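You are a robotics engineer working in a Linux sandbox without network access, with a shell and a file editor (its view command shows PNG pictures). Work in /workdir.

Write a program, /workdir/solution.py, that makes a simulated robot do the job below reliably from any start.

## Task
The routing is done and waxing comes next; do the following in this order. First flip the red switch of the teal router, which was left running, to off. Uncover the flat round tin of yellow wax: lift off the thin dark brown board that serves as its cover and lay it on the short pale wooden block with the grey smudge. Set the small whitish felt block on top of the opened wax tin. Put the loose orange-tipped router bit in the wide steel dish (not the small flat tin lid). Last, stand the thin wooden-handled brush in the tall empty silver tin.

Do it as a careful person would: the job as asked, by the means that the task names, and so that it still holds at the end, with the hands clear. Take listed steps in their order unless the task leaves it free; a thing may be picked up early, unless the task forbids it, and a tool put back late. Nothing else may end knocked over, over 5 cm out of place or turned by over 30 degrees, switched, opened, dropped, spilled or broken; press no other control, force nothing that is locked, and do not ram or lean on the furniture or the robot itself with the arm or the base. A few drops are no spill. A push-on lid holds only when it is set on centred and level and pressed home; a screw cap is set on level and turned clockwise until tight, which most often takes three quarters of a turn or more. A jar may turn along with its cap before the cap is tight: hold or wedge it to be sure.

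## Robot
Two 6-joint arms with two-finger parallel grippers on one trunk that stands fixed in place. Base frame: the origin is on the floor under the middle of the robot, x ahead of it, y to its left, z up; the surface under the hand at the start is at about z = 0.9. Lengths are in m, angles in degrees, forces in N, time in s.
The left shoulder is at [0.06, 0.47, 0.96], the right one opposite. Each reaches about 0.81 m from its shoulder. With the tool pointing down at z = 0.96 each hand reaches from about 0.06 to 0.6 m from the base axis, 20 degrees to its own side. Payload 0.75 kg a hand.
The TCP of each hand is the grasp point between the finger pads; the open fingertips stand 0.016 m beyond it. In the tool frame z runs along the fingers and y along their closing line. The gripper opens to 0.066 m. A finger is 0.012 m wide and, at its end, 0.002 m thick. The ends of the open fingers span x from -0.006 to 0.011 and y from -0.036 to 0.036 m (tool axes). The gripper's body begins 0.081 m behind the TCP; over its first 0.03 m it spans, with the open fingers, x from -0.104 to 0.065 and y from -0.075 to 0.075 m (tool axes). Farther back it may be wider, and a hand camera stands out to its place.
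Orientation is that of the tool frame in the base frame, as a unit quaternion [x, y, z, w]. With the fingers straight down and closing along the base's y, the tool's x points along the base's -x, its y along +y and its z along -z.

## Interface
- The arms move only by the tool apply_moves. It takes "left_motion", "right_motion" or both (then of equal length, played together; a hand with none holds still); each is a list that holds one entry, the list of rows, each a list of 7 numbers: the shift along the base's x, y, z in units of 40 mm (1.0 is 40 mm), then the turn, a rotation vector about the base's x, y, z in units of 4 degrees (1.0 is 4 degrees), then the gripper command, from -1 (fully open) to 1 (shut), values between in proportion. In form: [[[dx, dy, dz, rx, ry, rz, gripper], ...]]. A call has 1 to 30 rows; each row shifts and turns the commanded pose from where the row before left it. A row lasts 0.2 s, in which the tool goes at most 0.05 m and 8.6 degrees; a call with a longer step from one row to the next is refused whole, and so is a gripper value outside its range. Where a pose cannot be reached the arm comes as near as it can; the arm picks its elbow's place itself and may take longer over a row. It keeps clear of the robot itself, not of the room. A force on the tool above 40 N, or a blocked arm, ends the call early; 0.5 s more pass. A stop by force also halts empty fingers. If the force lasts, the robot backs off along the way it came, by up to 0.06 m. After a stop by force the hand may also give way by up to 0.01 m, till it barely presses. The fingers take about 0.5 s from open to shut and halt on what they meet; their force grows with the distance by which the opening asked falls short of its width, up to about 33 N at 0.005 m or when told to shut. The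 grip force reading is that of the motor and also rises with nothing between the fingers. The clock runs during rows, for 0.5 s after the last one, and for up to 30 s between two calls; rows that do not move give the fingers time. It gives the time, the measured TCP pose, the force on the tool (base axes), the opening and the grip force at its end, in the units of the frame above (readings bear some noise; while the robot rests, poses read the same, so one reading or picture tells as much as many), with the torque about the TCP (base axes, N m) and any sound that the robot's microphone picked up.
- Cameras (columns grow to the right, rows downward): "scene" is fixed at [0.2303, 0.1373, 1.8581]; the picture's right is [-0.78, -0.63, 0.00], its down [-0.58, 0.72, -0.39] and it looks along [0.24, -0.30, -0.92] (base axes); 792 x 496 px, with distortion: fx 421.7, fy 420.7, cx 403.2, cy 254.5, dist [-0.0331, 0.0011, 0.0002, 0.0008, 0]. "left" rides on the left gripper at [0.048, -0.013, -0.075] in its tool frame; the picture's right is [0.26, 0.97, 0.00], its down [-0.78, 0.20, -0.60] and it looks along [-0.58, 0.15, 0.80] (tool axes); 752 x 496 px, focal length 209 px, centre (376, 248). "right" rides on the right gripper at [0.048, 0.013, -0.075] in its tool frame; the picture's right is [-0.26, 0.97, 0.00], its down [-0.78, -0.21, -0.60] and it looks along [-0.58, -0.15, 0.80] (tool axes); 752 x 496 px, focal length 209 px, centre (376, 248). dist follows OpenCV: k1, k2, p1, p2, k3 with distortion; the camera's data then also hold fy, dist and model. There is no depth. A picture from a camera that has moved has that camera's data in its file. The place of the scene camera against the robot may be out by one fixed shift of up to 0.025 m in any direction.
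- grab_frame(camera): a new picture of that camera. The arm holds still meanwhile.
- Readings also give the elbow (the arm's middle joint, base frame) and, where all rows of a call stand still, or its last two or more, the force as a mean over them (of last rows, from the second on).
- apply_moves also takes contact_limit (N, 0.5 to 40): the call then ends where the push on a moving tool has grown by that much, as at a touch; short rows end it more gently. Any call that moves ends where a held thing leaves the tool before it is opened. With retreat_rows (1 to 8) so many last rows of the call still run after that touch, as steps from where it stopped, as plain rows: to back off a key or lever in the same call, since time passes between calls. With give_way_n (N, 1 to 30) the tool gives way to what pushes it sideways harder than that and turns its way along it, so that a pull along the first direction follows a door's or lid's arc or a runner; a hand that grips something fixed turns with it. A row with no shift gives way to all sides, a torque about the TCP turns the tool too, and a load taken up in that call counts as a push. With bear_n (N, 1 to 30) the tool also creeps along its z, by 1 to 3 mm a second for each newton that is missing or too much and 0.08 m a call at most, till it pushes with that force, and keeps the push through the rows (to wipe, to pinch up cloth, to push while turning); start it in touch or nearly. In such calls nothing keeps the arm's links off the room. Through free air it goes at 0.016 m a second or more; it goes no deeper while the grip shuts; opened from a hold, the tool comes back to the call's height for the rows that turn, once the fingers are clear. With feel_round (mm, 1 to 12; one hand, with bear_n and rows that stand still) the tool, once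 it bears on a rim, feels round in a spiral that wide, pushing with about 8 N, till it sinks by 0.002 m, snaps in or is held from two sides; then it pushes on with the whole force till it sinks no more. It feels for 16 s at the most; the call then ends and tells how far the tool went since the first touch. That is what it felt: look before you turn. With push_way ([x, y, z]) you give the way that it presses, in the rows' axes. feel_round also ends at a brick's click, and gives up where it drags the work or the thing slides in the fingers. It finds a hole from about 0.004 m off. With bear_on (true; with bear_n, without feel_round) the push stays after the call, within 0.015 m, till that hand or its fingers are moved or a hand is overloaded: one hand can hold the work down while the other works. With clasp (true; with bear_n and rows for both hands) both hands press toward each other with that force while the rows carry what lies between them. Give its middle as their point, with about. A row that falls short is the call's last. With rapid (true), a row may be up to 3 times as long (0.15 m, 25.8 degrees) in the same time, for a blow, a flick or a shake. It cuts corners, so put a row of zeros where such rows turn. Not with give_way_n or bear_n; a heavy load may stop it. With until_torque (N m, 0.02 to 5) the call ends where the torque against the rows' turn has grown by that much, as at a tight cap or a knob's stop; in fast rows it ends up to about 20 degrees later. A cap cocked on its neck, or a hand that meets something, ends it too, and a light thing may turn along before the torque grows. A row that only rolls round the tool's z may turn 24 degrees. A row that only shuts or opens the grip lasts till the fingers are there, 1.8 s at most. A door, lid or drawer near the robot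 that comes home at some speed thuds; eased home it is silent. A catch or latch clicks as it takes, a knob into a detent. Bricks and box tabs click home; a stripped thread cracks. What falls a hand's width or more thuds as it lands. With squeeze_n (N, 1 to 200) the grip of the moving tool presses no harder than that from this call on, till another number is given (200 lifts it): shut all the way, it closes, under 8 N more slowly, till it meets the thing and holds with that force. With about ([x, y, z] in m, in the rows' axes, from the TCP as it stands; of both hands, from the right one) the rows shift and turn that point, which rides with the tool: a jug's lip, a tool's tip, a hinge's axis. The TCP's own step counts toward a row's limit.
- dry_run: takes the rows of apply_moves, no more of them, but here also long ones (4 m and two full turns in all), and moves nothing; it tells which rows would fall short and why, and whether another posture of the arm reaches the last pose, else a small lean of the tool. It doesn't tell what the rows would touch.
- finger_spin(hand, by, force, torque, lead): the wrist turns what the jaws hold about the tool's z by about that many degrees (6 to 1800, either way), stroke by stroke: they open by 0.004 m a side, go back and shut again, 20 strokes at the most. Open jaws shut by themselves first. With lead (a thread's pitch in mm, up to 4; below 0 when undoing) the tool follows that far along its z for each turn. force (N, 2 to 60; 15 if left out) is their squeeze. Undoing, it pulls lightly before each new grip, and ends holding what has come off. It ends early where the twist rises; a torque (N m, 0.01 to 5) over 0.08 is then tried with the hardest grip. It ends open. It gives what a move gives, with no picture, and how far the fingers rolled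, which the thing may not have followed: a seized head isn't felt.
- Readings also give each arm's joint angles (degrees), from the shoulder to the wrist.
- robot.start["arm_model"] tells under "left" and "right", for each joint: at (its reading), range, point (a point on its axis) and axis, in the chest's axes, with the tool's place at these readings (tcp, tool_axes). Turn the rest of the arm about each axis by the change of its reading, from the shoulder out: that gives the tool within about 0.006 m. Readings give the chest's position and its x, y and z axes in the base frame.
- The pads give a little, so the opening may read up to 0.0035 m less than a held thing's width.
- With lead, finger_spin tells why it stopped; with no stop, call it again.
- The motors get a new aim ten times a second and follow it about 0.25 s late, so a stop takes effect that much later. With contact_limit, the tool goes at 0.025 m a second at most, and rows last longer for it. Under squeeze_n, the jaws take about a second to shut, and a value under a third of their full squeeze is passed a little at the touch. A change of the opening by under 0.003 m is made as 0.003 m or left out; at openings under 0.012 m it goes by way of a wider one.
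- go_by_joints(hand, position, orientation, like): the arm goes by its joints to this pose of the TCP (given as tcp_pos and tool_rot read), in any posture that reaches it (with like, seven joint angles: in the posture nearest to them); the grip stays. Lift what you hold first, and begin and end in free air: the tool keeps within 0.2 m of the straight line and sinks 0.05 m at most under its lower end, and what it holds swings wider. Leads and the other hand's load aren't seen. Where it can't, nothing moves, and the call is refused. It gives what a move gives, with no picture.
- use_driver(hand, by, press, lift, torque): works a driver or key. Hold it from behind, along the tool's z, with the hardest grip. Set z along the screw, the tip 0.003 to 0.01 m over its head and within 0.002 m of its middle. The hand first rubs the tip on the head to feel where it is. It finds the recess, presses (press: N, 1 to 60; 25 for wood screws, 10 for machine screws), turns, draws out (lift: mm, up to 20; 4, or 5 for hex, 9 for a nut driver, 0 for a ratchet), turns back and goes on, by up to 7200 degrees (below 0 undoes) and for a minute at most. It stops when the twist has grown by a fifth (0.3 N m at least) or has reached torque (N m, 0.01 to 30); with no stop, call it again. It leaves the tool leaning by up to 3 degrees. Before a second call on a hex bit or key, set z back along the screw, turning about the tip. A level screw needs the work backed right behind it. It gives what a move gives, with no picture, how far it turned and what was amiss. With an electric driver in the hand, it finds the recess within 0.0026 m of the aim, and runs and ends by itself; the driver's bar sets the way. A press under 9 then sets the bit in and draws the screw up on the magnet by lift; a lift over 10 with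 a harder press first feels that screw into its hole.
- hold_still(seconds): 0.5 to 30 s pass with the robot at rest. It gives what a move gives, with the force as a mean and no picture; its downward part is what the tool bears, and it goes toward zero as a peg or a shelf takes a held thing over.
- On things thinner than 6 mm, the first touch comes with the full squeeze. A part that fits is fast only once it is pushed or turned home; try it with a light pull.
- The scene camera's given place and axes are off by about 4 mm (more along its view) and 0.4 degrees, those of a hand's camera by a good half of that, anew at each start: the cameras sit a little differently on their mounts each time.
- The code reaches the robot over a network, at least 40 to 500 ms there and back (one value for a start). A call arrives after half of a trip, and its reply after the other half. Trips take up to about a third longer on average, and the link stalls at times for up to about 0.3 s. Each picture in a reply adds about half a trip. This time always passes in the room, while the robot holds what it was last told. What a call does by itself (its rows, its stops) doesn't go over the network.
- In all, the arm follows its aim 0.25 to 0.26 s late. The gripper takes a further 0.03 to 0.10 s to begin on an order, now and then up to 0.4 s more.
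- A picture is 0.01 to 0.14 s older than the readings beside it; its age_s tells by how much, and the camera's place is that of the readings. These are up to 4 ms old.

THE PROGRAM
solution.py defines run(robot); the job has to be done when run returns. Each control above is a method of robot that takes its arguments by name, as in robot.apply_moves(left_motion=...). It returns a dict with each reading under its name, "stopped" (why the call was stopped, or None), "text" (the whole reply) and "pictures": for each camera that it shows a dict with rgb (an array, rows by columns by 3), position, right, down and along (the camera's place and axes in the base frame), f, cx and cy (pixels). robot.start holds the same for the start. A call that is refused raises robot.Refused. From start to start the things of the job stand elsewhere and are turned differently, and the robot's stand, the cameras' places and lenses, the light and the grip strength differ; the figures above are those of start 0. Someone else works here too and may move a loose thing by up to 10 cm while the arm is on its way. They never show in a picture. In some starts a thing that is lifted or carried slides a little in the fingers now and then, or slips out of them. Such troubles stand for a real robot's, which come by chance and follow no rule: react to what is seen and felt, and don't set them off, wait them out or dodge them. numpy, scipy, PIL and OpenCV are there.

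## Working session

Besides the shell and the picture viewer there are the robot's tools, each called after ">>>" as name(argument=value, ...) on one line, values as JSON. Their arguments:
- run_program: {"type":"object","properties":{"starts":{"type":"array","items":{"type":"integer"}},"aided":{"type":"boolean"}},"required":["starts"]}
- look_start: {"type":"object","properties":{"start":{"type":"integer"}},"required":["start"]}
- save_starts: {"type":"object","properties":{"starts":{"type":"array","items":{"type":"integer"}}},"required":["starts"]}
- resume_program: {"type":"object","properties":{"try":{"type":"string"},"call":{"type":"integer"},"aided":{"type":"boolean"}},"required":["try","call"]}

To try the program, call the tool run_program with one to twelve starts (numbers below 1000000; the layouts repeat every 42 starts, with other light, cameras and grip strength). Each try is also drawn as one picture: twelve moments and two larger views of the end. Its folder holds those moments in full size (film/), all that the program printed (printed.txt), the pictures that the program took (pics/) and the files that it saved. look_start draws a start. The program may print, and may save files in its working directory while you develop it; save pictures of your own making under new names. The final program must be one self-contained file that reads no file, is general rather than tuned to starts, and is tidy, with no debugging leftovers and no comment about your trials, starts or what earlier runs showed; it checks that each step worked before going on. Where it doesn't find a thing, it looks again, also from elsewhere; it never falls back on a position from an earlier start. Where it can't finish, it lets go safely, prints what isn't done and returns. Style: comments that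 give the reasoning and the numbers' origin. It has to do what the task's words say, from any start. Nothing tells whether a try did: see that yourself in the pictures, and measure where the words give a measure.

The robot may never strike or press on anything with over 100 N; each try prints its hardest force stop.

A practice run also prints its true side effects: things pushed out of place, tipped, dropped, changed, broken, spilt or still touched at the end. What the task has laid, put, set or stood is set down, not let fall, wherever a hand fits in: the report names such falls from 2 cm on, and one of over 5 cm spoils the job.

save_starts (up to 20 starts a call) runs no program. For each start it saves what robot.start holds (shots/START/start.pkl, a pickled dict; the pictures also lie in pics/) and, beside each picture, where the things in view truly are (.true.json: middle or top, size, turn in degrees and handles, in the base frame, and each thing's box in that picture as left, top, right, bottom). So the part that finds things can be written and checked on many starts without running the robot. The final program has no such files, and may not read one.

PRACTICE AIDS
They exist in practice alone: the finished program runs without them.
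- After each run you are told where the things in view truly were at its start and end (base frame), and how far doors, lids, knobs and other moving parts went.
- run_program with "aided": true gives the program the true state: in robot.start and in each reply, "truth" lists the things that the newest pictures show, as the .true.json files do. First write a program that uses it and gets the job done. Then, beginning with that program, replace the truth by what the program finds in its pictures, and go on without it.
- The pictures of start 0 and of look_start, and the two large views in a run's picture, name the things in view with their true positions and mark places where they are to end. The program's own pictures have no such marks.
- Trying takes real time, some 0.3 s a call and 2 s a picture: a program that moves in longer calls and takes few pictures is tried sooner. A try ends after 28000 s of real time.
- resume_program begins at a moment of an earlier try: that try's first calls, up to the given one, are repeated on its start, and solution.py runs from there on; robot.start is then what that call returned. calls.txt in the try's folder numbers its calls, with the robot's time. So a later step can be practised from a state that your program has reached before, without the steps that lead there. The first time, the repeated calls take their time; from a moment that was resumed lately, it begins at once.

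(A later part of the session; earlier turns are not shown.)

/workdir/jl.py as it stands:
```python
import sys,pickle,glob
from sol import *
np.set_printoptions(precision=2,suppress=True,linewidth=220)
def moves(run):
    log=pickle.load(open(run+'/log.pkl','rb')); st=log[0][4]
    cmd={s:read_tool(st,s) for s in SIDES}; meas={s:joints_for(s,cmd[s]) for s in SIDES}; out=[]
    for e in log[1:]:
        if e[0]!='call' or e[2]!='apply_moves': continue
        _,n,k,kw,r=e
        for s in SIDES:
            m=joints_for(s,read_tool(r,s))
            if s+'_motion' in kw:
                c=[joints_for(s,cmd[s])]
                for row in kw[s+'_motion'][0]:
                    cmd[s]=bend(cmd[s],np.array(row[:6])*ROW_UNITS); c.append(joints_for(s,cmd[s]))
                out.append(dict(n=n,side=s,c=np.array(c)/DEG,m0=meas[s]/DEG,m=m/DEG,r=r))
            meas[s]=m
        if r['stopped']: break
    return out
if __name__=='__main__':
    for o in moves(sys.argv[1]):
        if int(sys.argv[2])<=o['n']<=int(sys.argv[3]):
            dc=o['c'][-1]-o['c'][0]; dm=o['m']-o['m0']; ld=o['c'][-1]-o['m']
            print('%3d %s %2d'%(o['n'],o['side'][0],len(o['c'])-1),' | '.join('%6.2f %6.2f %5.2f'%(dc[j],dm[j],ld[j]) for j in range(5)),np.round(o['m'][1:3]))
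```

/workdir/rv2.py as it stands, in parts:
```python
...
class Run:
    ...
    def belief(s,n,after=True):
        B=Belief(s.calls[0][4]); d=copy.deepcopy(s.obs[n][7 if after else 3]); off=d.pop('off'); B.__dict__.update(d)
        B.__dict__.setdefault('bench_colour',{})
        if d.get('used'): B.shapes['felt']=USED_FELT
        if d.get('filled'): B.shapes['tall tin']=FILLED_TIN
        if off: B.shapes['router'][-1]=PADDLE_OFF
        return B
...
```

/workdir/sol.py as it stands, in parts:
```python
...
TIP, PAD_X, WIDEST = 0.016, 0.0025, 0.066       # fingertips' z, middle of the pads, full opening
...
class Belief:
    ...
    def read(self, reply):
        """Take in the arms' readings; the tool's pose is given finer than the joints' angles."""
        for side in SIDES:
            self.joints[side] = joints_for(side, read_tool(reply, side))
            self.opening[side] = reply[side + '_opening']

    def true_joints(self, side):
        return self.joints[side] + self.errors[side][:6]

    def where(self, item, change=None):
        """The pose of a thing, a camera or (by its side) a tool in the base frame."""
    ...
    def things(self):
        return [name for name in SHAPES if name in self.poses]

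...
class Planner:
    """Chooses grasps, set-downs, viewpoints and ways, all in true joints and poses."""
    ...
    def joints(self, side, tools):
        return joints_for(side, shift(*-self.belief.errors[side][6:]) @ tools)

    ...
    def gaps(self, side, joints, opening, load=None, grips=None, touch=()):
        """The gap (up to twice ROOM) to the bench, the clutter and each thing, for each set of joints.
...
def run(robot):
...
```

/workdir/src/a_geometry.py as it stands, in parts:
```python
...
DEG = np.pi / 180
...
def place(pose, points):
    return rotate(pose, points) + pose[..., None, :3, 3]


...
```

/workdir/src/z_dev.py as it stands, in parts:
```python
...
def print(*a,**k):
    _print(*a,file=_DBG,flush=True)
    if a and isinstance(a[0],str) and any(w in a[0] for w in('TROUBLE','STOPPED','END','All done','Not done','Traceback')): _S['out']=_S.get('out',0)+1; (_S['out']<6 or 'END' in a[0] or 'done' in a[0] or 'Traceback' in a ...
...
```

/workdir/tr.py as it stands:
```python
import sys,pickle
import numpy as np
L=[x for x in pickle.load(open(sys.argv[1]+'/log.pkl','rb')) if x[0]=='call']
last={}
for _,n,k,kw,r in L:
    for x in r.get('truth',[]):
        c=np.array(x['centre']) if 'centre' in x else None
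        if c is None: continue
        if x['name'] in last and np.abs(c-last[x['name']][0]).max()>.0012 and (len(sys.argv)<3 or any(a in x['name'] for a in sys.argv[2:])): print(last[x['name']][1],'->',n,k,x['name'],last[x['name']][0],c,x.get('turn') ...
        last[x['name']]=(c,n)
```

View /workdir/v/a.png

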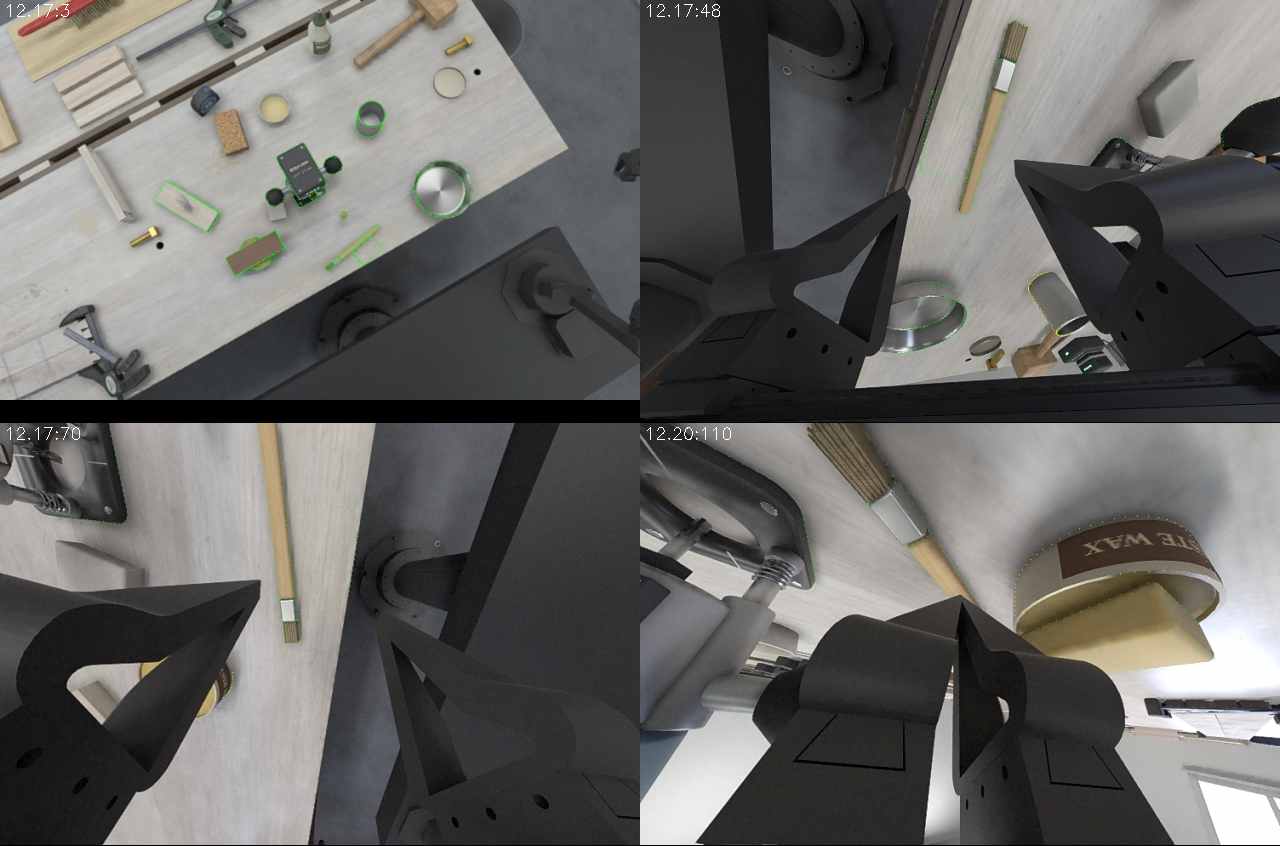

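```bash
cd /workdir; export OMP_NUM_THREADS=1; cat > gp.py <<'E'
"""gp.py run.start a b side opening: believed gaps per thing at calls"""
from rv2 import *
R=Run(sys.argv[1]); a,b=int(sys.argv[2]),int(sys.argv[3]); side=sys.argv[4]
for n in range(a,b+1):
    B=R.belief(max(k for k in R.obs if k<=n)); r=R.calls[n][4]; B.read(r); P=Planner(B)
    g=P.gaps(side,B.true_joints(side),B.opening[side]); names=['bench','clutter']+[x for x in B.things() if x not in B.holder]
    t=B.where(side); print(n,R.calls[n][2][:5],'tip',np.round(place(t,np.array([[PAD_X,0,TIP]]))[0]*1e3),'F',r[side+'_contact_force'],'q',np.round(B.joints[side]/DEG),{k:round(x*1e3) for k,x in zip(names,g) if x<.015})
E
python3 gp.py 12.20 109 117 left; python3 jl.py runs/012_start20 111 115 | cut -c1-160; python3 tr.py runs/012_start20 brush felt wax router| cut -c1-120 | awk '$1>100' | head
```

```text
109 apply tip [552. 172. 929.] F [3.7, -4.2, 6.5] q [ 40.  35.  65. -29.  68.  68.] {}
111 l  7  -1.33  -1.27  0.00 |   3.16   2.44  1.92 |  -1.74  -0.88 -1.91 |  -0.92  -1.15 -0.46 |  -3.08  -3.36  0.72 [38. 64.]
112 l  4  -0.11   0.07 -0.18 |   0.76   0.07  2.61 |   1.29   0.10 -0.71 |   0.48  -0.52  0.55 |   0.29  -0.26  1.28 [38. 64.]
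113 l  4  -0.17  -0.02 -0.33 |   0.69  -0.06  3.36 |   0.20   0.11 -0.63 |   0.71   0.00  1.26 |   0.50  -0.11  1.90 [38. 64.]
114 l 23  13.94  10.07  3.53 |   1.48   0.83  4.01 |  -0.98   0.07 -1.68 |  -0.47  -2.65  3.44 |   6.14   7.37  0.67 [39. 65.]
115 l  6   3.90   7.32  0.12 |  -7.73  -1.97 -1.76 |  -2.01  -2.26 -1.43 |   1.02   4.09  0.37 |   8.24   8.31  0.59 [37. 62.]
113 -> 114 apply_moves glue brush [0.563 0.179 0.904] [0.561 0.176 0.907] None
126 -> 127 apply_moves glue brush [0.561 0.176 0.907] [0.573 0.171 0.907] None
142 -> 143 apply_moves glue brush [0.574 0.171 0.907] [0.571 0.18  0.904] None
160 -> 161 apply_moves glue brush [0.571 0.18  0.904] [0.569 0.173 0.904] None
177 -> 178 apply_moves glue brush [0.57  0.173 0.904] [0.569 0.171 0.904] None
209 -> 210 apply_moves glue brush [0.569 0.17  0.904] [0.567 0.169 0.904] NoneTraceback (most recent call last):
  File "/workdir/gp.py", line 5, in <module>
    B=R.belief(max(k for k in R.obs if k<=n)); r=R.calls[n][4]; B.read(r); P=Planner(B)
                                                                ~~~~~~^^^
  File "/workdir/sol.py", line 617, in read
    self.joints[side] = joints_for(side, read_tool(reply, side))
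                                         ~~~~~~~~~^^^^^^^^^^^^^
  File "/workdir/sol.py", line 581, in read_tool
    return pose_of(reply[side + '_tcp_pos'], Rotation.from_quat(reply[side + '_tool_rot']).as_matrix())
                   ~~~~~^^^^^^^^^^^^^^^^^^^
KeyError: 'left_tcp_pos'
```

```bash
cd /workdir; export OMP_NUM_THREADS=1; sed -i "s/^    B=R.belief/    if R.calls[n][2]=='grab_frame': continue\n    B=R.belief/" gp.py; python3 gp.py 12.20 109 116 left; ./dd 12.20 135 214 brush | grep -E "drag|reach" | head -24 | cut -c1-100; python3 rv2.py 12.20:107,117
```

```text
109 apply tip [552. 172. 929.] F [3.7, -4.2, 6.5] q [ 40.  35.  65. -29.  68.  68.] {}
111 apply tip [570. 175. 913.] F [-12.5, 7.0, 5.1] q [ 39.  38.  64. -30.  65.  68.] {'bench': 10, 'router': 11, 'brush': 2}
112 apply tip [571. 175. 913.] F [0.6, -1.6, 15.7] q [ 39.  38.  64. -30.  65.  69.] {'bench': 9, 'router': 11, 'brush': 2}
113 apply tip [571. 175. 913.] F [6.2, -7.4, 20.3] q [ 39.  38.  64. -30.  65.  69.] {'bench': 9, 'router': 11, 'brush': 2}
114 apply tip [504. 119. 905.] F [-2.7, 28.8, 19.2] q [ 49.  39.  65. -33.  72.  81.] {'bench': 1, 'brush': 13}
115 apply tip [437.  78. 928.] F [-0.8, 3.3, -8.8] q [ 57.  37.  62. -29.  80.  81.] {}
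116 apply tip [436.  77. 928.] F [-1.1, -0.4, -0.2] q [ 57.  37.  62. -29.  80.  81.] {}
135 drag left cost 9.2 az -40 tilt 15 q [ 27 44 52 3 70 -13] into None leg [18 68 0] 1.8s
137 drag left cost 8.5 az -40 tilt 15 q [ 28 45 50 3 71 -13] into None leg [26 97 0] 1.4s
140 reach x2 miss 0.8 [-0.4 -0.1 0.1]
142 reach x1 miss 16.9 [ 2.5 -0.1 15.4]
144 reach x1 miss 25.7 [ -2.8 1.2 -23.6]
149 drag left cost 8.5 az 20 tilt 30 q [ 39 40 62 -28 64 -112] into None leg [-35 -20 0] 1.4s
153 drag left cost 7.0 az 20 tilt 30 q [ 39 40 62 -28 64 -112] into None leg [-92 -92 0] 0.7s
156 reach x2 miss 1.6 [1. 0.9 0.1]
160 reach x3 miss 8.9 [ 1.4 -0.8 7.9]
162 reach x1 miss 52.6 [-28.7 -21.8 -32.7]
168 drag left cost 7.9 az 0 tilt 30 q [ 36 35 72 -23 51 -43] into None leg [-92 -92 0] 1.1s
171 drag left cost 8.0 az 0 tilt 30 q [ 36 35 71 -23 51 -43] into None leg [-92 -92 0] 1.0s
173 reach x1 miss 2.7 [-0. 0.4 2.4]
177 reach x3 miss 9.9 [ 1.2 -2.3 8.6]
179 reach x1 miss 52.9 [-30.4 -21.7 -31.8]
184 drag left cost 8.0 az 0 tilt 30 q [ 37 35 71 -23 51 -42] into None leg [-92 -92 0] 1.1s
186 drag left cost 7.9 az 0 tilt 30 q [ 37 36 71 -23 51 -42] into None leg [-92 -92 0] 1.0s
189 reach x2 miss 1.8 [ 1.1 0.9 -0.4]
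193 reach x3 miss 10.6 [ 1.6 -2.6 9. ]
195 reach x1 miss 54.8 [-30.6 -20.7 -34.8]
200 drag left cost 7.6 az 0 tilt 30 q [ 36 35 72 -23 50 137] into None leg [-92 -92 0] 0.9s
202 drag left cost 7.1 az 0 tilt 30 q [ 36 35 72 -23 50 138] into None leg [-92 -92 0] 0.7s
205 reach x2 miss 1.7 [-0.4 0.7 -1.3]
209 reach x3 miss 10.1 [ 2.3 -2.1 8.2]
```

```bash
cd /workdir; ls; wc src/*; cat src/a_geometry.py src/b_shapes.py
```

```text
build.py
cal.py
cal2.py
colst.py
crop.py
cz.py
d
dd
dv.py
e1.py
ed.py
ex1.py
ex2.py
ex3.py
ex4.py
explore_head.py
fb.py
fing.py
fing2.py
fl.py
fr.py
ft.py
ft2.py
geo.py
gp.py
grid.py
jl.py
kin.py
lay.py
m1.py
mc.py
mont.py
outl.py
pics
rect.py
runs
rv.py
rv2.py
shots
sol.py
solution.py
src
src_bak1
start0
t0.py
tab.py
tb.py
tp.py
tplan.py
tr.py
ts.py
v
zoom.py
   136    792   5278 src/a_geometry.py
   153   1099   9120 src/b_shapes.py
   240   1836  14239 src/c_seeing.py
   356   2508  21209 src/d_belief.py
   396   3208  24496 src/e_planner.py
   108    629   5229 src/f_arms.py
   336   1711  15722 src/g_job.py
    79    407   4894 src/z_dev.py
  1804  12190 100187 total
"""Switch the router off, open the wax tin, and put felt, router bit and brush in their places.

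Every thing is a rigid shape model. One Kalman filter (Belief) fits the models' edges to the
pictures, and so learns where the things are, how the cameras sit and how far the joints'
readings are off. The Planner tries many grasps, set-downs and ways against these models and
takes the one with the most room. Each step ends with a look, and is done again if it failed.
Lengths are in metres, angles in radians, poses are 4 x 4 matrices (or stacks of them).
"""
import copy
import itertools
from collections import Counter, namedtuple

import cv2
import numpy as np
from scipy import ndimage
from scipy.spatial import ConvexHull
from scipy.spatial.transform import Rotation

BENCH = 0.9             # height of the bench top, from the robot's description
DEG = np.pi / 180
inv = np.linalg.inv


# ---------------------------------------------------------------- poses

def shift(x=0.0, y=0.0, z=0.0):
    offset = np.stack(np.broadcast_arrays(x, y, z), -1)
    pose = np.tile(np.eye(4), offset.shape[:-1] + (1, 1))
    pose[..., :3, 3] = offset
    return pose


def turn(axis, angle):
    i, j = {'x': (1, 2), 'y': (2, 0), 'z': (0, 1)}[axis]
    pose = np.tile(np.eye(4), np.shape(angle) + (1, 1))
    pose[..., i, i] = pose[..., j, j] = np.cos(angle)
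    pose[..., j, i], pose[..., i, j] = np.sin(angle), -np.sin(angle)
    return pose


def pose_of(position, axes):
    pose = shift(*np.moveaxis(position, -1, 0))
    pose[..., :3, :3] = axes
    return pose


def bend(pose, step):
    """The pose shifted and turned about its own origin by a step (shift, rotation vector), or by each of many."""
    return pose_of(pose[:3, 3] + step[..., :3], Rotation.from_rotvec(step[..., 3:]).as_matrix() @ pose[:3, :3])


def step_between(a, b):
    """The step, in base axes, that bends pose a into pose b."""
    turned = Rotation.from_matrix(b[..., :3, :3] @ np.swapaxes(a[..., :3, :3], -1, -2))
    return np.concatenate([(b - a)[..., :3, 3], turned.as_rotvec()], -1)


def apart(a, b):
    """How far two poses differ, counting a turn by what it does to a point 0.05 m out."""
    return length((b - a)[..., :3, 3]) + 0.05 * np.sqrt(((b - a)[..., :3, :3] ** 2).sum((-1, -2)) / 2)


def rotate(pose, vectors):
    return vectors @ np.swapaxes(pose[..., :3, :3], -1, -2)


def place(pose, points):
    return rotate(pose, points) + pose[..., None, :3, 3]


def dot(a, b):
    return np.einsum('...i,...i', a, b)


def length(vectors):
    return np.sqrt(dot(vectors, vectors))


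def unit(vectors):
    return vectors / (length(vectors)[..., None] + 1e-12)


def combinations(*choices):
    """Every combination of the choices, as one flat array per choice."""
    return [grid.ravel() for grid in np.meshgrid(*choices, indexing='ij')]


# ---------------------------------------------------------------- arm kinematics

# Link lengths and the crank of the upper arm, worked out from robot.start["arm_model"].
UPPER_ARM, FOREARM, HAND, CRANK = 0.30585, 0.3, 0.1998, 11.227 * DEG
SIDES = {'left': -1, 'right': 1}        # the left arm's rolling joints count the other way
# The joints' ranges, less room for the readings' error. The wrist also stays short of in line, where
# a small step of the tool asks for a large one of the joints. And the elbow stays well bent: friction
# reads as up to 22 N over the sine of its bend, which stops the arm (40 N) in free air at 44 degrees.
LOWEST = np.array([-120, -95, 47, -160, 14, -166]) * DEG
HIGHEST = np.array([120, 64, 165, 160, 118, 166]) * DEG


def shoulder(side):
    return np.array([0.06, -0.47 * SIDES[side], 0.96])


def links(side, joints):
    """Poses of the upper arm, the forearm and the tool."""
    s, q = SIDES[side], np.moveaxis(joints, -1, 0)
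    upper = shift(*shoulder(side)) @ turn('z', s * q[0]) @ turn('y', q[1] + CRANK)
    fore = upper @ shift(z=UPPER_ARM) @ turn('y', q[2] - CRANK)
    wrist = fore @ shift(z=FOREARM) @ turn('z', s * q[3]) @ turn('y', q[4]) @ turn('z', s * q[5])
    return upper, fore, wrist @ shift(z=HAND)


def tool_at(side, joints):
    return links(side, joints)[2]


def joints_for(side, tool):
    """Joints (elbow up, wrist bent forward) for a tool pose; too far comes out as a straight elbow."""
    s = SIDES[side]
    wrist = tool[..., :3, 3] - HAND * tool[..., :3, 2] - shoulder(side)
    reach = np.clip(length(wrist), 0.05, UPPER_ARM + FOREARM - 1e-6)
    azimuth = np.arctan2(wrist[..., 1], wrist[..., 0])
    polar = np.arctan2(length(wrist[..., :2]), wrist[..., 2])
    upper = polar - np.arccos((UPPER_ARM ** 2 + reach ** 2 - FOREARM ** 2) / (2 * UPPER_ARM * reach))
    fore = polar + np.arccos((FOREARM ** 2 + reach ** 2 - UPPER_ARM ** 2) / (2 * FOREARM * reach))
    m = turn('y', -fore) @ turn('z', -azimuth) @ tool
    return np.stack([s * azimuth, upper - CRANK, fore - upper + CRANK,
                     s * np.arctan2(m[..., 1, 2], m[..., 0, 2]), np.arccos(np.clip(m[..., 2, 2], -1, 1)),
                     s * np.arctan2(m[..., 2, 1], -m[..., 2, 0])], -1)


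def pointing(azimuth, tilt, roll=0.0):
    """Tool axes with the fingers leaning by tilt from straight down towards the azimuth."""
    return turn('z', azimuth) @ turn('y', np.pi - tilt) @ turn('z', roll)


# ---------------------------------------------------------------- shapes

class Solid:
    """A convex body, with sample points on its edges and faces.

    colour names its entry in COLOURS. outline tells which edges show in a picture: 'all', only the
    'silhouette' (dark or rounded bodies), the 'rims' of a cup's mouth and floor, or None (a rough stand-in that only takes up room).
    A hollow solid is a cup, open at its top.
    """

    def __init__(self, corners, colour=None, outline=None, hollow=False):
        self.corners = corners = np.array(corners, float)
        self.colour, self.outline, self.hollow = colour, outline, hollow
        hull = ConvexHull(corners)
        self.planes = np.unique(hull.equations.round(7), axis=0)
        self.centre = (corners.min(0) + corners.max(0)) / 2
        self.radius = length(corners - self.centre).max()
        edges, faces = [], []
        for i, triangle in enumerate(hull.simplices):
            normal = hull.equations[i, :3]
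            for k, j in enumerate(hull.neighbors[i]):
                a, b = corners[np.delete(triangle, k)]
                if j > i and normal @ hull.equations[j, :3] < 0.9999:
                    n = max(1, round(length(b - a) / 0.004))
                    edges += [[a + (b - a) * (t + 0.5) / n, unit(b - a), normal, hull.equations[j, :3]]
                              for t in range(n)]
            a, b, c = corners[triangle]
            n = int(max(length(b - a), length(c - a), length(c - b)) / 0.004) + 1
            u, v = combinations(np.arange(n + 1) / n, np.arange(n + 1) / n)
            points = (a + np.outer(u, b - a) + np.outer(v, c - a))[u + v < 1.0001]
            faces.append(np.c_[points, np.tile(normal, (len(points), 1))])
        self.edges = np.array(edges)            # point, tangent, and the two faces' normals
        self.faces = np.vstack(faces)           # point and normal
        # Spots for judging the colour keep away from the faces' rims, where pixels are mixed.
        points, normals = np.split(self.faces[::len(self.faces) // 400 + 1], 2, axis=1)
        outward = points - self.centre
        self.spots = points - 0.25 * (outward - normals * dot(outward, normals)[:, None]), normals

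    def skin(self, spacing):
        """Points on the surface about this far apart, corners first."""
        points = np.vstack([self.corners, self.edges[:, 0], self.faces[:, :3]])
        return points[np.unique(np.round(points / spacing), axis=0, return_index=True)[1]]

    def distance(self, points):
        """Distance to the surface, negative inside; near an edge it errs on the safe side."""
        beyond = points @ self.planes[:, :3].T + self.planes[:, 3]
        if not self.hollow:
            return beyond.max(-1)
        wall = beyond[..., np.abs(self.planes[:, 2]) < 0.9].max(-1)
        return np.hypot(wall, np.maximum(points[..., 2] - self.corners[:, 2].max(), 0)) - 0.002

    def hides(self, eye, points):
        """Which points have this body between them and the eye."""
        rays = points - eye
        to_centre = self.centre - eye
        along = np.clip(rays @ to_centre / length(rays) ** 2, 0, 1)
        near = length(rays * along[:, None] - to_centre) < self.radius
        slope = rays[near] @ self.planes[:, :3].T + 1e-12
        at = -(self.planes[:, :3] @ eye + self.planes[:, 3]) / slope
        entry, leave = np.where(slope < 0, at, -np.inf), np.where(slope > 0, at, np.inf).min(1)
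        end = 1 - 0.002 / length(rays[near])    # a point does not hide behind its own surface
        hidden = (entry.max(1) < np.minimum(leave, end)) & (leave > 0)
        if self.hollow:
            hidden &= (self.planes[entry.argmax(1), 2] < 0.9) | (leave < end)
        near[near] = hidden
        return near


def box(x, y, z, **kind):
    """A box from its spans; a single number is a span that far to both sides."""
    spans = [(-s, s) if np.isscalar(s) else s for s in (x, y, z)]
    return Solid(list(itertools.product(*spans)), **kind)


def lathe(profile, pose=np.eye(4), facets=24, **kind):
    """A body of revolution about z from its (radius, z) profile."""
    angles = np.arange(facets) * 2 * np.pi / facets
    rings = [np.c_[r * np.cos(angles), r * np.sin(angles), np.full(facets, z)] for r, z in profile]
    return Solid(place(pose, np.vstack(rings)), **kind)


def knob(y):
    return lathe([(0.011, -0.02), (0.0205, -0.008), (0.0205, 0.008), (0.011, 0.02)],
                 shift(0, y, 0.085) @ turn('x', 90 * DEG), 12, colour='black', outline='silhouette')


def paddle(angle):
    """The router's switch: it swings 24 degrees up (on) or down (off) about a pivot in the housing."""
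    corners = box((-0.022, 0), 0.008, 0.003).corners
    return Solid(place(shift(-0.036, 0, 0.135) @ turn('y', angle), corners), 'red', 'silhouette')


PADDLE_ON, PADDLE_OFF = paddle(24 * DEG), paddle(-24 * DEG)

# The things' sizes, measured in calibrated close-ups. The origin is in the middle of each thing;
# the router's is under its base, with x pointing away from the switch.
SHAPES = {
    'router': [box(0.05, 0.033, (0.176, 0.222), colour='black', outline='silhouette'),      # battery
               box(0.041, 0.041, (0, 0.008), outline='silhouette'),                         # base
               knob(0.08), knob(-0.08),
               box(0.008, 0.062, (0.077, 0.093)),                                           # knobs' stems
               box(0.034, 0.038, (0.008, 0.098)),                                           # posts, gearbox
               lathe([(0.036, 0.09), (0.036, 0.168)], facets=12),                           # motor
               box(0.047, 0.032, (0.168, 0.176)),                                           # collar
               PADDLE_ON],
    'board': [box(0.07, 0.025, 0.006, colour='walnut', outline='all')],
    'wax tin': [lathe([(0.042, -0.015), (0.042, 0.015)], facets=32, colour='wax', outline='all')],
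    'block': [box(0.08, 0.029, 0.01, colour='maple', outline='all')],
    'dish': [lathe([(0.064, -0.01), (0.074, 0.021)], facets=48, colour='steel', outline='rims', hollow=True),
             lathe([(0.064, -0.021), (0.064, -0.01)])],                                     # its thick floor
    'tall tin': [lathe([(0.034, -0.0425), (0.034, 0.0425)], facets=32, colour='tin', outline='all', hollow=True)],
    'bit': [lathe([(0.009, 0.012), (0.009, 0.03)], facets=16, colour='orange', outline='silhouette'),
            lathe([(0.0032, -0.03), (0.0032, 0.012)], facets=8, outline='silhouette')],
    'brush': [box((-0.086, 0.041), 0.0062, 0.0035, colour='beech', outline='silhouette'),
              box((0.041, 0.063), 0.0072, 0.004, colour='steel', outline='silhouette'),
              box((0.063, 0.086), 0.007, 0.0035, colour='bristle', outline='silhouette')],
    'felt': [box(0.0325, 0.0225, 0.01, colour='felt', outline='all')],
}
# Two things change their looks with the job: wax stains the felt, and the brush tints the tin's inside.
USED_FELT = [Solid(SHAPES['felt'][0].corners, 'used felt', 'all')]
FILLED_TIN = [Solid(SHAPES['tall tin'][0].corners, 'filled tin', 'all', hollow=True)]
SKINS = {name: np.vstack([solid.skin(0.012) for solid in solids]) for name, solids in SHAPES.items()}

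# The gripper in tool axes: the spans given in the robot's description, split up by what pictures show.
TIP, PAD_X, WIDEST = 0.016, 0.0025, 0.066       # fingertips' z, middle of the pads, full opening
PALM = [box(0.022, 0.075, (-0.1, -0.077)),                      # rail
        box((-0.062, 0.022), 0.024, (-0.135, -0.09)),           # motor
        box((-0.105, -0.06), 0.023, (-0.132, -0.085)),          # housing opposite the camera
        box(0.03, 0.03, (-0.23, -0.135))]                       # wrist
CAMERA_BODY = box((0.022, 0.065), 0.026, (-0.1, -0.074))
FINGERS = {s: Solid([(x, s * y, z) for xs, thick, z in [((-0.004, 0.009), 0.002, TIP), ((-0.027, 0.029), 0.028, -0.05),
                                                       ((-0.022, 0.022), 0.03, -0.077)]
                     for x in xs for y in (0, thick)]) for s in (-1, 1)}
LINKS = [lathe([(0.045, 0), (0.045, UPPER_ARM)], facets=8), lathe([(0.04, -0.03), (0.035, FOREARM)], facets=8)]
PALM_SKIN = np.vstack([solid.skin(0.022) for solid in PALM + [CAMERA_BODY]])
FINGER_SKINS = {s: solid.skin(0.011) for s, solid in FINGERS.items()}
FOREARM_SKIN = LINKS[1].skin(0.04)
# A finger's outline as its own camera sees it (outer ridge, tip, inner edge), fitted to pictures.
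FINGER_OUTLINE = np.array([[0.0178, 0.0237, -0.0334], [0.0075, 0.001, 0.0181],
                           [-0.0024, 0.0004, 0.0167], [-0.0254, 0.0066, -0.0495]])


def finger_edges(opening):
    """Points and tangents along both fingers' outlines."""
    lines = [(a + t * (b - a) + [0, opening / 2, 0], unit(b - a)) for a, b, count in
             zip(FINGER_OUTLINE, FINGER_OUTLINE[1:], (14, 3, 14)) for t in (np.arange(count) + 0.7) / (count + 0.7)]
    return np.vstack([lines, np.multiply(lines, [1, -1, 1])]).transpose(1, 0, 2)


def gripper_skin(opening):
    return np.vstack([skin + [0, s * opening / 2, 0] for s, skin in FINGER_SKINS.items()] + [PALM_SKIN])
```

```bash
cd /workdir; cat src/c_seeing.py
```

```text
# ---------------------------------------------------------------- pictures

# Colours against the bench as (log brightness, log red/green, log green/blue), with their spreads:
# measured on the things under many lights. Dividing by the bench removes exposure and colour cast.
HUES = {
    'bench': ((-0.15, 0.0, 0.0), (0.25, 0.03, 0.04)),       # its shadows included
    'walnut': ((-0.6, 0.19, 0.12), (0.3, 0.07, 0.07)),
    'maple': ((0.0, 0.03, 0.04), (0.22, 0.04, 0.045)),
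    'felt': ((-0.1, 0.0, 0.035), (0.28, 0.035, 0.045)),
    'beech': ((-0.35, 0.15, 0.29), (0.5, 0.06, 0.11)),
    'bristle': ((-0.55, 0.09, 0.2), (0.45, 0.07, 0.12)),
    'orange': ((-0.6, 0.33, 0.37), (0.65, 0.14, 0.18)),
    'wax': ((-0.35, 0.13, 0.38), (0.35, 0.07, 0.16)),
    'steel': ((0.0, -0.02, -0.01), (0.9, 0.045, 0.045)),
    'tin': ((-0.7, -0.02, -0.01), (0.85, 0.06, 0.06)),
    'tinted tin': ((-1.2, 0.05, 0.1), (0.7, 0.06, 0.1)),
    'black': ((-1.3, -0.04, -0.04), (0.5, 0.1, 0.1)),
    'red': ((-0.9, 0.75, 0.1), (0.7, 0.3, 0.2)),
}
COLOURS = {**{name: [name] for name in HUES}, 'used felt': ['felt', 'wax'],
           'filled tin': ['tin', 'tinted tin', 'beech']}
WORK_AREA = np.array([[0.2, -0.52], [0.84, 0.54]])      # x, y: the bench as far as a hand reaches


def sample(image, pixels):
    """The image at (column, row) places given as a 2-D array of them; pixel centres lie at halves."""
    return cv2.remap(image, (pixels - 0.5).astype(np.float32), None, cv2.INTER_LINEAR,
                     borderMode=cv2.BORDER_REPLICATE)


def edge_field(tones, blur, faint):
    """Edge strength (0 to 1, half at the slope 'faint') as a vector at twice the edge's angle.

    Doubling the angle makes light-to-dark and dark-to-light count alike, and lets an edge that runs
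    across the expected one count against it.
    """
    smooth = cv2.GaussianBlur(tones, (0, 0), blur)
    dx, dy = (np.atleast_3d(cv2.Sobel(smooth, -1, *order, scale=1 / 8)) for order in ((1, 0), (0, 1)))
    xx, yy, xy = (dot(a, b) for a, b in ((dx, dx), (dy, dy), (dx, dy)))
    return np.dstack([xx - yy, 2 * xy]) / (xx + yy + np.float32(faint) ** 2)[..., None]


def doubled(normals):
    x, y = normals[..., 0], normals[..., 1]
    return np.stack([x * x - y * y, 2 * x * y], -1)


def likeness(colours, name):
    hues = np.float32([HUES[hue] for hue in COLOURS[name]])
    return np.max([np.exp(-0.5 * length((colours - mean) / spread) ** 2) for mean, spread in hues], 0)


def in_work_area(points):
    return ((points[..., :2] > WORK_AREA[0]) & (points[..., :2] < WORK_AREA[1])).all(-1)


class View:
    """One picture, with its camera's name and pose and the (owner, solid, pose) of all that may hide things."""

    def __init__(self, picture, camera, pose, blockers, usual_bench=None):
        self.camera, self.pose, self.blockers = camera, pose, blockers
        self.focal = np.array([picture['f'], picture.get('fy', picture['f'])])
        self.centre = np.array([picture['cx'], picture['cy']])
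        self.lens = picture.get('dist', [0.0] * 5)
        rgb = cv2.GaussianBlur(np.asarray(picture['rgb'], np.float32), (0, 0), 0.7)
        self.size = np.array(rgb.shape[1::-1])
        columns, rows = combinations(np.arange(4, self.size[0], 10), np.arange(4, self.size[1], 10))
        rays = rotate(pose, np.c_[(np.c_[columns, rows] - self.centre) / self.focal, np.ones(len(rows))])
        spots = pose[:3, 3] + rays * ((BENCH - pose[2, 3]) / np.minimum(rays[:, 2], -1e-6))[:, None]
        bare = in_work_area(spots) & self.shows(spots)
        bench = rgb[rows, columns][bare if bare.sum() > 30 else slice(None)]
        # The bench is the commonest light colour; the darker samples are floor, shadow and things.
        bench = np.median(bench[bench.sum(1) >= 0.7 * np.percentile(bench.sum(1), 85)], 0)
        # Where under a tenth of the picture is bench, this camera's last picture is the better guide.
        self.bench = bench = bench if bare.mean() > 0.1 or usual_bench is None else usual_bench
        opponent = np.float32([[1 / 3, 1 / 3, 1 / 3], [1, -1, 0], [0, 1, -1]])
        self.colours = cv2.transform(np.log((rgb + 6) / (bench + 6)), opponent)
        # For edges the dark end is flattened, where there is only grain, and hue counts double.
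        self.tones = cv2.transform(np.log(rgb / (bench + 1) + 0.3), opponent * np.float32([[1], [2], [2]]))
        self.edges = edge_field(self.tones, 0.6, 0.014)

    def pixels(self, points):
        seen = place(inv(self.pose), points)
        x, y = np.moveaxis(np.clip(seen[..., :2] / np.maximum(seen[..., 2:], 1e-3), -2.5, 2.5), -1, 0)
        k1, k2, p1, p2, k3 = self.lens
        r2 = x * x + y * y
        radial = 1 + r2 * (k1 + r2 * (k2 + r2 * k3))
        return np.stack([x * radial + 2 * p1 * x * y + p2 * (r2 + 2 * x * x),
                         y * radial + 2 * p2 * x * y + p1 * (r2 + 2 * y * y)], -1) * self.focal + self.centre

    def shows(self, points, without=None):
        """Which points are inside the picture and not hidden."""
        pixels, eye = self.pixels(points), self.pose[:3, 3]
        shown = ((pixels > 3) & (pixels < self.size - 3)).all(1) & ((points - eye) @ self.pose[:3, 2] > 0.02)
        for owner, solid, pose in self.blockers:
            if owner != without and shown.any():
                back = inv(pose)
                shown[shown] = ~solid.hides(place(back, eye[None])[0], place(back, points[shown]))
        return shown

    def suits(self, pose):
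        """Whether a thing here can be judged: close by, or seen from above (20 degrees) at 3 mm a pixel or finer."""
        ray = self.pose[:3, 3] - pose[:3, 3]
        return length(ray) < 0.23 or ray[2] > 0.34 * length(ray) and length(ray) < 0.0032 * self.focal[0]

    def outline(self, name, solids, pose):
        """Points and tangents, in the thing's axes, of its edges that show here, and their share of all."""
        eye = place(inv(pose), self.pose[None, :3, 3])[0]
        found = []
        for solid in solids:
            faces_seen = (dot(eye - solid.edges[:, :1], solid.edges[:, 2:]) > 0).sum(1)
            sharp = dot(solid.edges[:, 2], solid.edges[:, 3]) < 0.7
            shows = {'silhouette': faces_seen == 1, 'all': (faces_seen == 1) | (faces_seen == 2) & sharp,
                     'rims': sharp, None: slice(0)}
            found.append(solid.edges[shows[solid.outline], :2])
        edges = np.vstack(found)
        for solid in solids:
            edges = edges[~solid.hides(eye, edges[:, 0])]
        shown = self.shows(place(pose, edges[:, 0]), without=name)
        return edges[shown, 0], edges[shown, 1], shown.sum() / max(1, len(shown))

    def trace(self, pose, points, tangents):
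        """Where edge points lie in the picture, and the unit normals of their edges there."""
        pixels = self.pixels(place(pose, points))
        along = unit(self.pixels(place(pose, points + 1e-4 * tangents)) - pixels)
        return pixels, along[..., ::-1] * [-1, 1]

    def nearest_edges(self, pixels, normals, reach):
        """How far along each normal the best edge within reach lies, and how distinct it is."""
        steps = np.arange(-reach - 1.5, reach + 1.6, 0.5)
        line = pixels[:, None] + normals[:, None] * steps[:, None]
        along = np.c_[normals[:, 1], -normals[:, 0]][:, None]
        profile = sum(sample(self.tones, line + k * along) for k in (-1.5, 0, 1.5)) / 3
        slope, steps = length(profile[:, 4:] - profile[:, :-4]) / 2, steps[2:-2]
        before, peak, after = slope[:, :-2], slope[:, 1:-1], slope[:, 2:]
        distinct = peak ** 2 / (peak ** 2 + 0.014 ** 2) * ((peak >= before) & (peak > after))
        best = np.argmax(distinct * peak ** 0.25 * np.exp(-0.5 * (steps[1:-1] / reach) ** 2), 1)
        before, peak, after, distinct = (a[np.arange(len(best)), best] for a in (before, peak, after, distinct))
        vertex = np.clip((before - after) / (before - 2 * peak + after - 1e-9), -1, 1) / 4
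        return steps[1:-1][best] + vertex, distinct

    def match(self, name, solids, pose):
        """How well a thing at this pose explains the picture (0 to 1), and what share of it shows."""
        points, tangents, share = self.outline(name, solids, pose)
        if len(points) < 8:
            return 0.0, 0.0
        pixels, normals = self.trace(pose, points, tangents)
        leeway = np.hypot(0.6, 0.0006 * self.focal[0] / length(place(pose, points) - self.pose[:3, 3]))
        across = sample(self.edges, pixels[:, None] + (normals * leeway[:, None])[:, None] * np.linspace(-1, 1, 5)[:, None])
        edges = np.maximum(dot(across, doubled(normals)[:, None]).max(1), 0).mean()
        fits = []
        for solid in solids:
            if solid.colour:
                points, normals = place(pose, solid.spots[0]), rotate(pose, solid.spots[1])
                lit = dot(unit(self.pose[:3, 3] - points), normals) > 0.25
                lit &= (normals[:, 2] > 0.6) | (solid.outline != 'all')
                points = points[lit][self.shows(points[lit], without=name)]
                if len(points):
                    fits.append(likeness(sample(self.colours, self.pixels(points)[None])[0], solid.colour))
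        colour = np.concatenate(fits).mean() if fits else 0.5
        return edges * np.sqrt(colour), share

    def share_of(self, colour, points, without=None):
        """What share of these points, as far as they show, has this colour; None if hardly any show."""
        points = points[self.shows(points, without)]
        if len(points) > 5:
            return (likeness(sample(self.colours, self.pixels(points)[None])[0], colour) > 0.05).mean()

    def sift(self, solids, poses, count=4):
        """The few of many poses at which a thing's edges and colours fit best, heedless of what hides it."""
        eyes = place(inv(poses), self.pose[None, :3, 3])
        edges = np.vstack([solid.edges for solid in solids if solid.outline])
        edges = edges[::len(edges) // 150 + 1]
        on_rim = (dot(eyes[:, :, None] - edges[:, :1], edges[:, 2:]) > 0).sum(-1) == 1
        pixels, normals = self.trace(poses, edges[:, 0], edges[:, 1])
        found = dot(sample(cv2.GaussianBlur(self.edges, (0, 0), 1.5), pixels), doubled(normals))
        score = (found * on_rim).sum(1) / on_rim.sum(1)
        for solid in solids:
            if solid.colour:
                pixels = self.pixels(place(poses, solid.spots[0][::10]))
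                score += 0.3 * likeness(sample(self.colours, pixels), solid.colour).mean(1) / len(solids)
        return poses[np.argsort(-score)[:count]]

    def plan_view(self, height, corner, shape, cell, without):
        """The picture redrawn on a level grid: its points, where they are in the picture, and which show."""
        x, y = np.meshgrid(corner[0] + cell * np.arange(shape[0]), corner[1] + cell * np.arange(shape[1]))
        points = np.dstack([x, y, np.full_like(x, height)])
        coarse = points[::3, ::3]
        shown = self.shows(coarse.reshape(-1, 3), without).reshape(coarse.shape[:2])
        shown = cv2.erode(shown.astype(np.float32), np.ones((2, 2))).repeat(3, 0).repeat(3, 1)
        return points, self.pixels(points), shown[:x.shape[0], :x.shape[1]]

    def candidates(self, name, solids, rest, span, around, count=4):
        """The likeliest poses of a thing that lies as in rest, turned and shifted anywhere in an area.

        At the height of its top the picture, redrawn as a plan, shows that face undistorted, so its
        colour and rim can be found by correlation.
        """
        cell, halo = 0.002, 4
        solids = [solid for solid in solids if solid.colour][:1 if name == 'router' else None]
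        corners = [place(rest, solid.corners) for solid in solids]
        levels = corners[0][:, 2]
        height = {'bit': levels.mean(), 'dish': levels.min()}.get(name, levels.max())
        if self.pose[2, 3] < height + 0.03:
            return []
        if solids[0].hollow:
            corners = [corners[0][np.abs(levels - height) < 0.001]]
        half = int(max(length(c[:, :2]).max() for c in corners) / cell) + halo + 2
        low, high = around[0] - half * cell, around[1] + half * cell
        points, pixels, shown = self.plan_view(height, low, np.ceil((high - low) / cell).astype(int), cell, name)
        if shown.sum() < 20:
            return []
        field = edge_field(sample(self.tones, pixels), 0.9, 0.01) * shown[..., None]
        colours = sample(self.colours, pixels)
        # What is hidden counts as half a match, so that a thing that partly shows can still win.
        tints = [(likeness(colours, solid.colour) - 0.4) * shown for solid in solids]
        best, best_yaw = np.full(shown.shape, -9.0), np.zeros(shown.shape)
        for yaw in np.arange(-span, span + 1, 180 / max(12, half)) * DEG:
            masks = [np.zeros((2 * half + 1,) * 2, np.uint8) for _ in solids]
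            for mask, c in zip(masks, corners):
                rim = cv2.convexHull(np.int32(np.round((place(turn('z', yaw), c)[:, :2] / cell + half) * 64)))
                cv2.fillConvexPoly(mask, rim, 255, cv2.LINE_AA, 6)
            masks = [mask.astype(np.float32) / 255 for mask in masks]
            whole = np.minimum(sum(masks), 1)
            rim = edge_field(whole, 0.7, 0.15)
            rim /= length(rim).sum()
            ring = cv2.dilate(whole, np.ones((2 * halo + 1,) * 2)) - cv2.dilate(whole, np.ones((3, 3)))
            score = sum(cv2.filter2D(field[..., k], -1, rim[..., k]) for k in (0, 1))
            for solid, tint, mask in zip(solids, tints, masks):
                stands_out = likeness(np.zeros(3), solid.colour) < 0.05
                kernel = mask / whole.sum() - (0.5 * stands_out * mask.sum() / whole.sum()) * ring / ring.sum()
                score += cv2.filter2D(tint, -1, kernel) * (1.0 if stands_out else 0.5)
            best_yaw[score > best] = yaw
            best = np.maximum(best, score)
        best[((points[..., :2] < around[0]) | (points[..., :2] > around[1])).any(-1)] = -9
        peaks = np.argwhere((best == cv2.dilate(best, np.ones((11, 11)))) & (best > 0.15))
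        peaks = sorted(map(tuple, peaks), key=lambda at: -best[at])[:count]
        return [shift(*points[at][:2]) @ turn('z', best_yaw[at]) @ rest for at in peaks]
```

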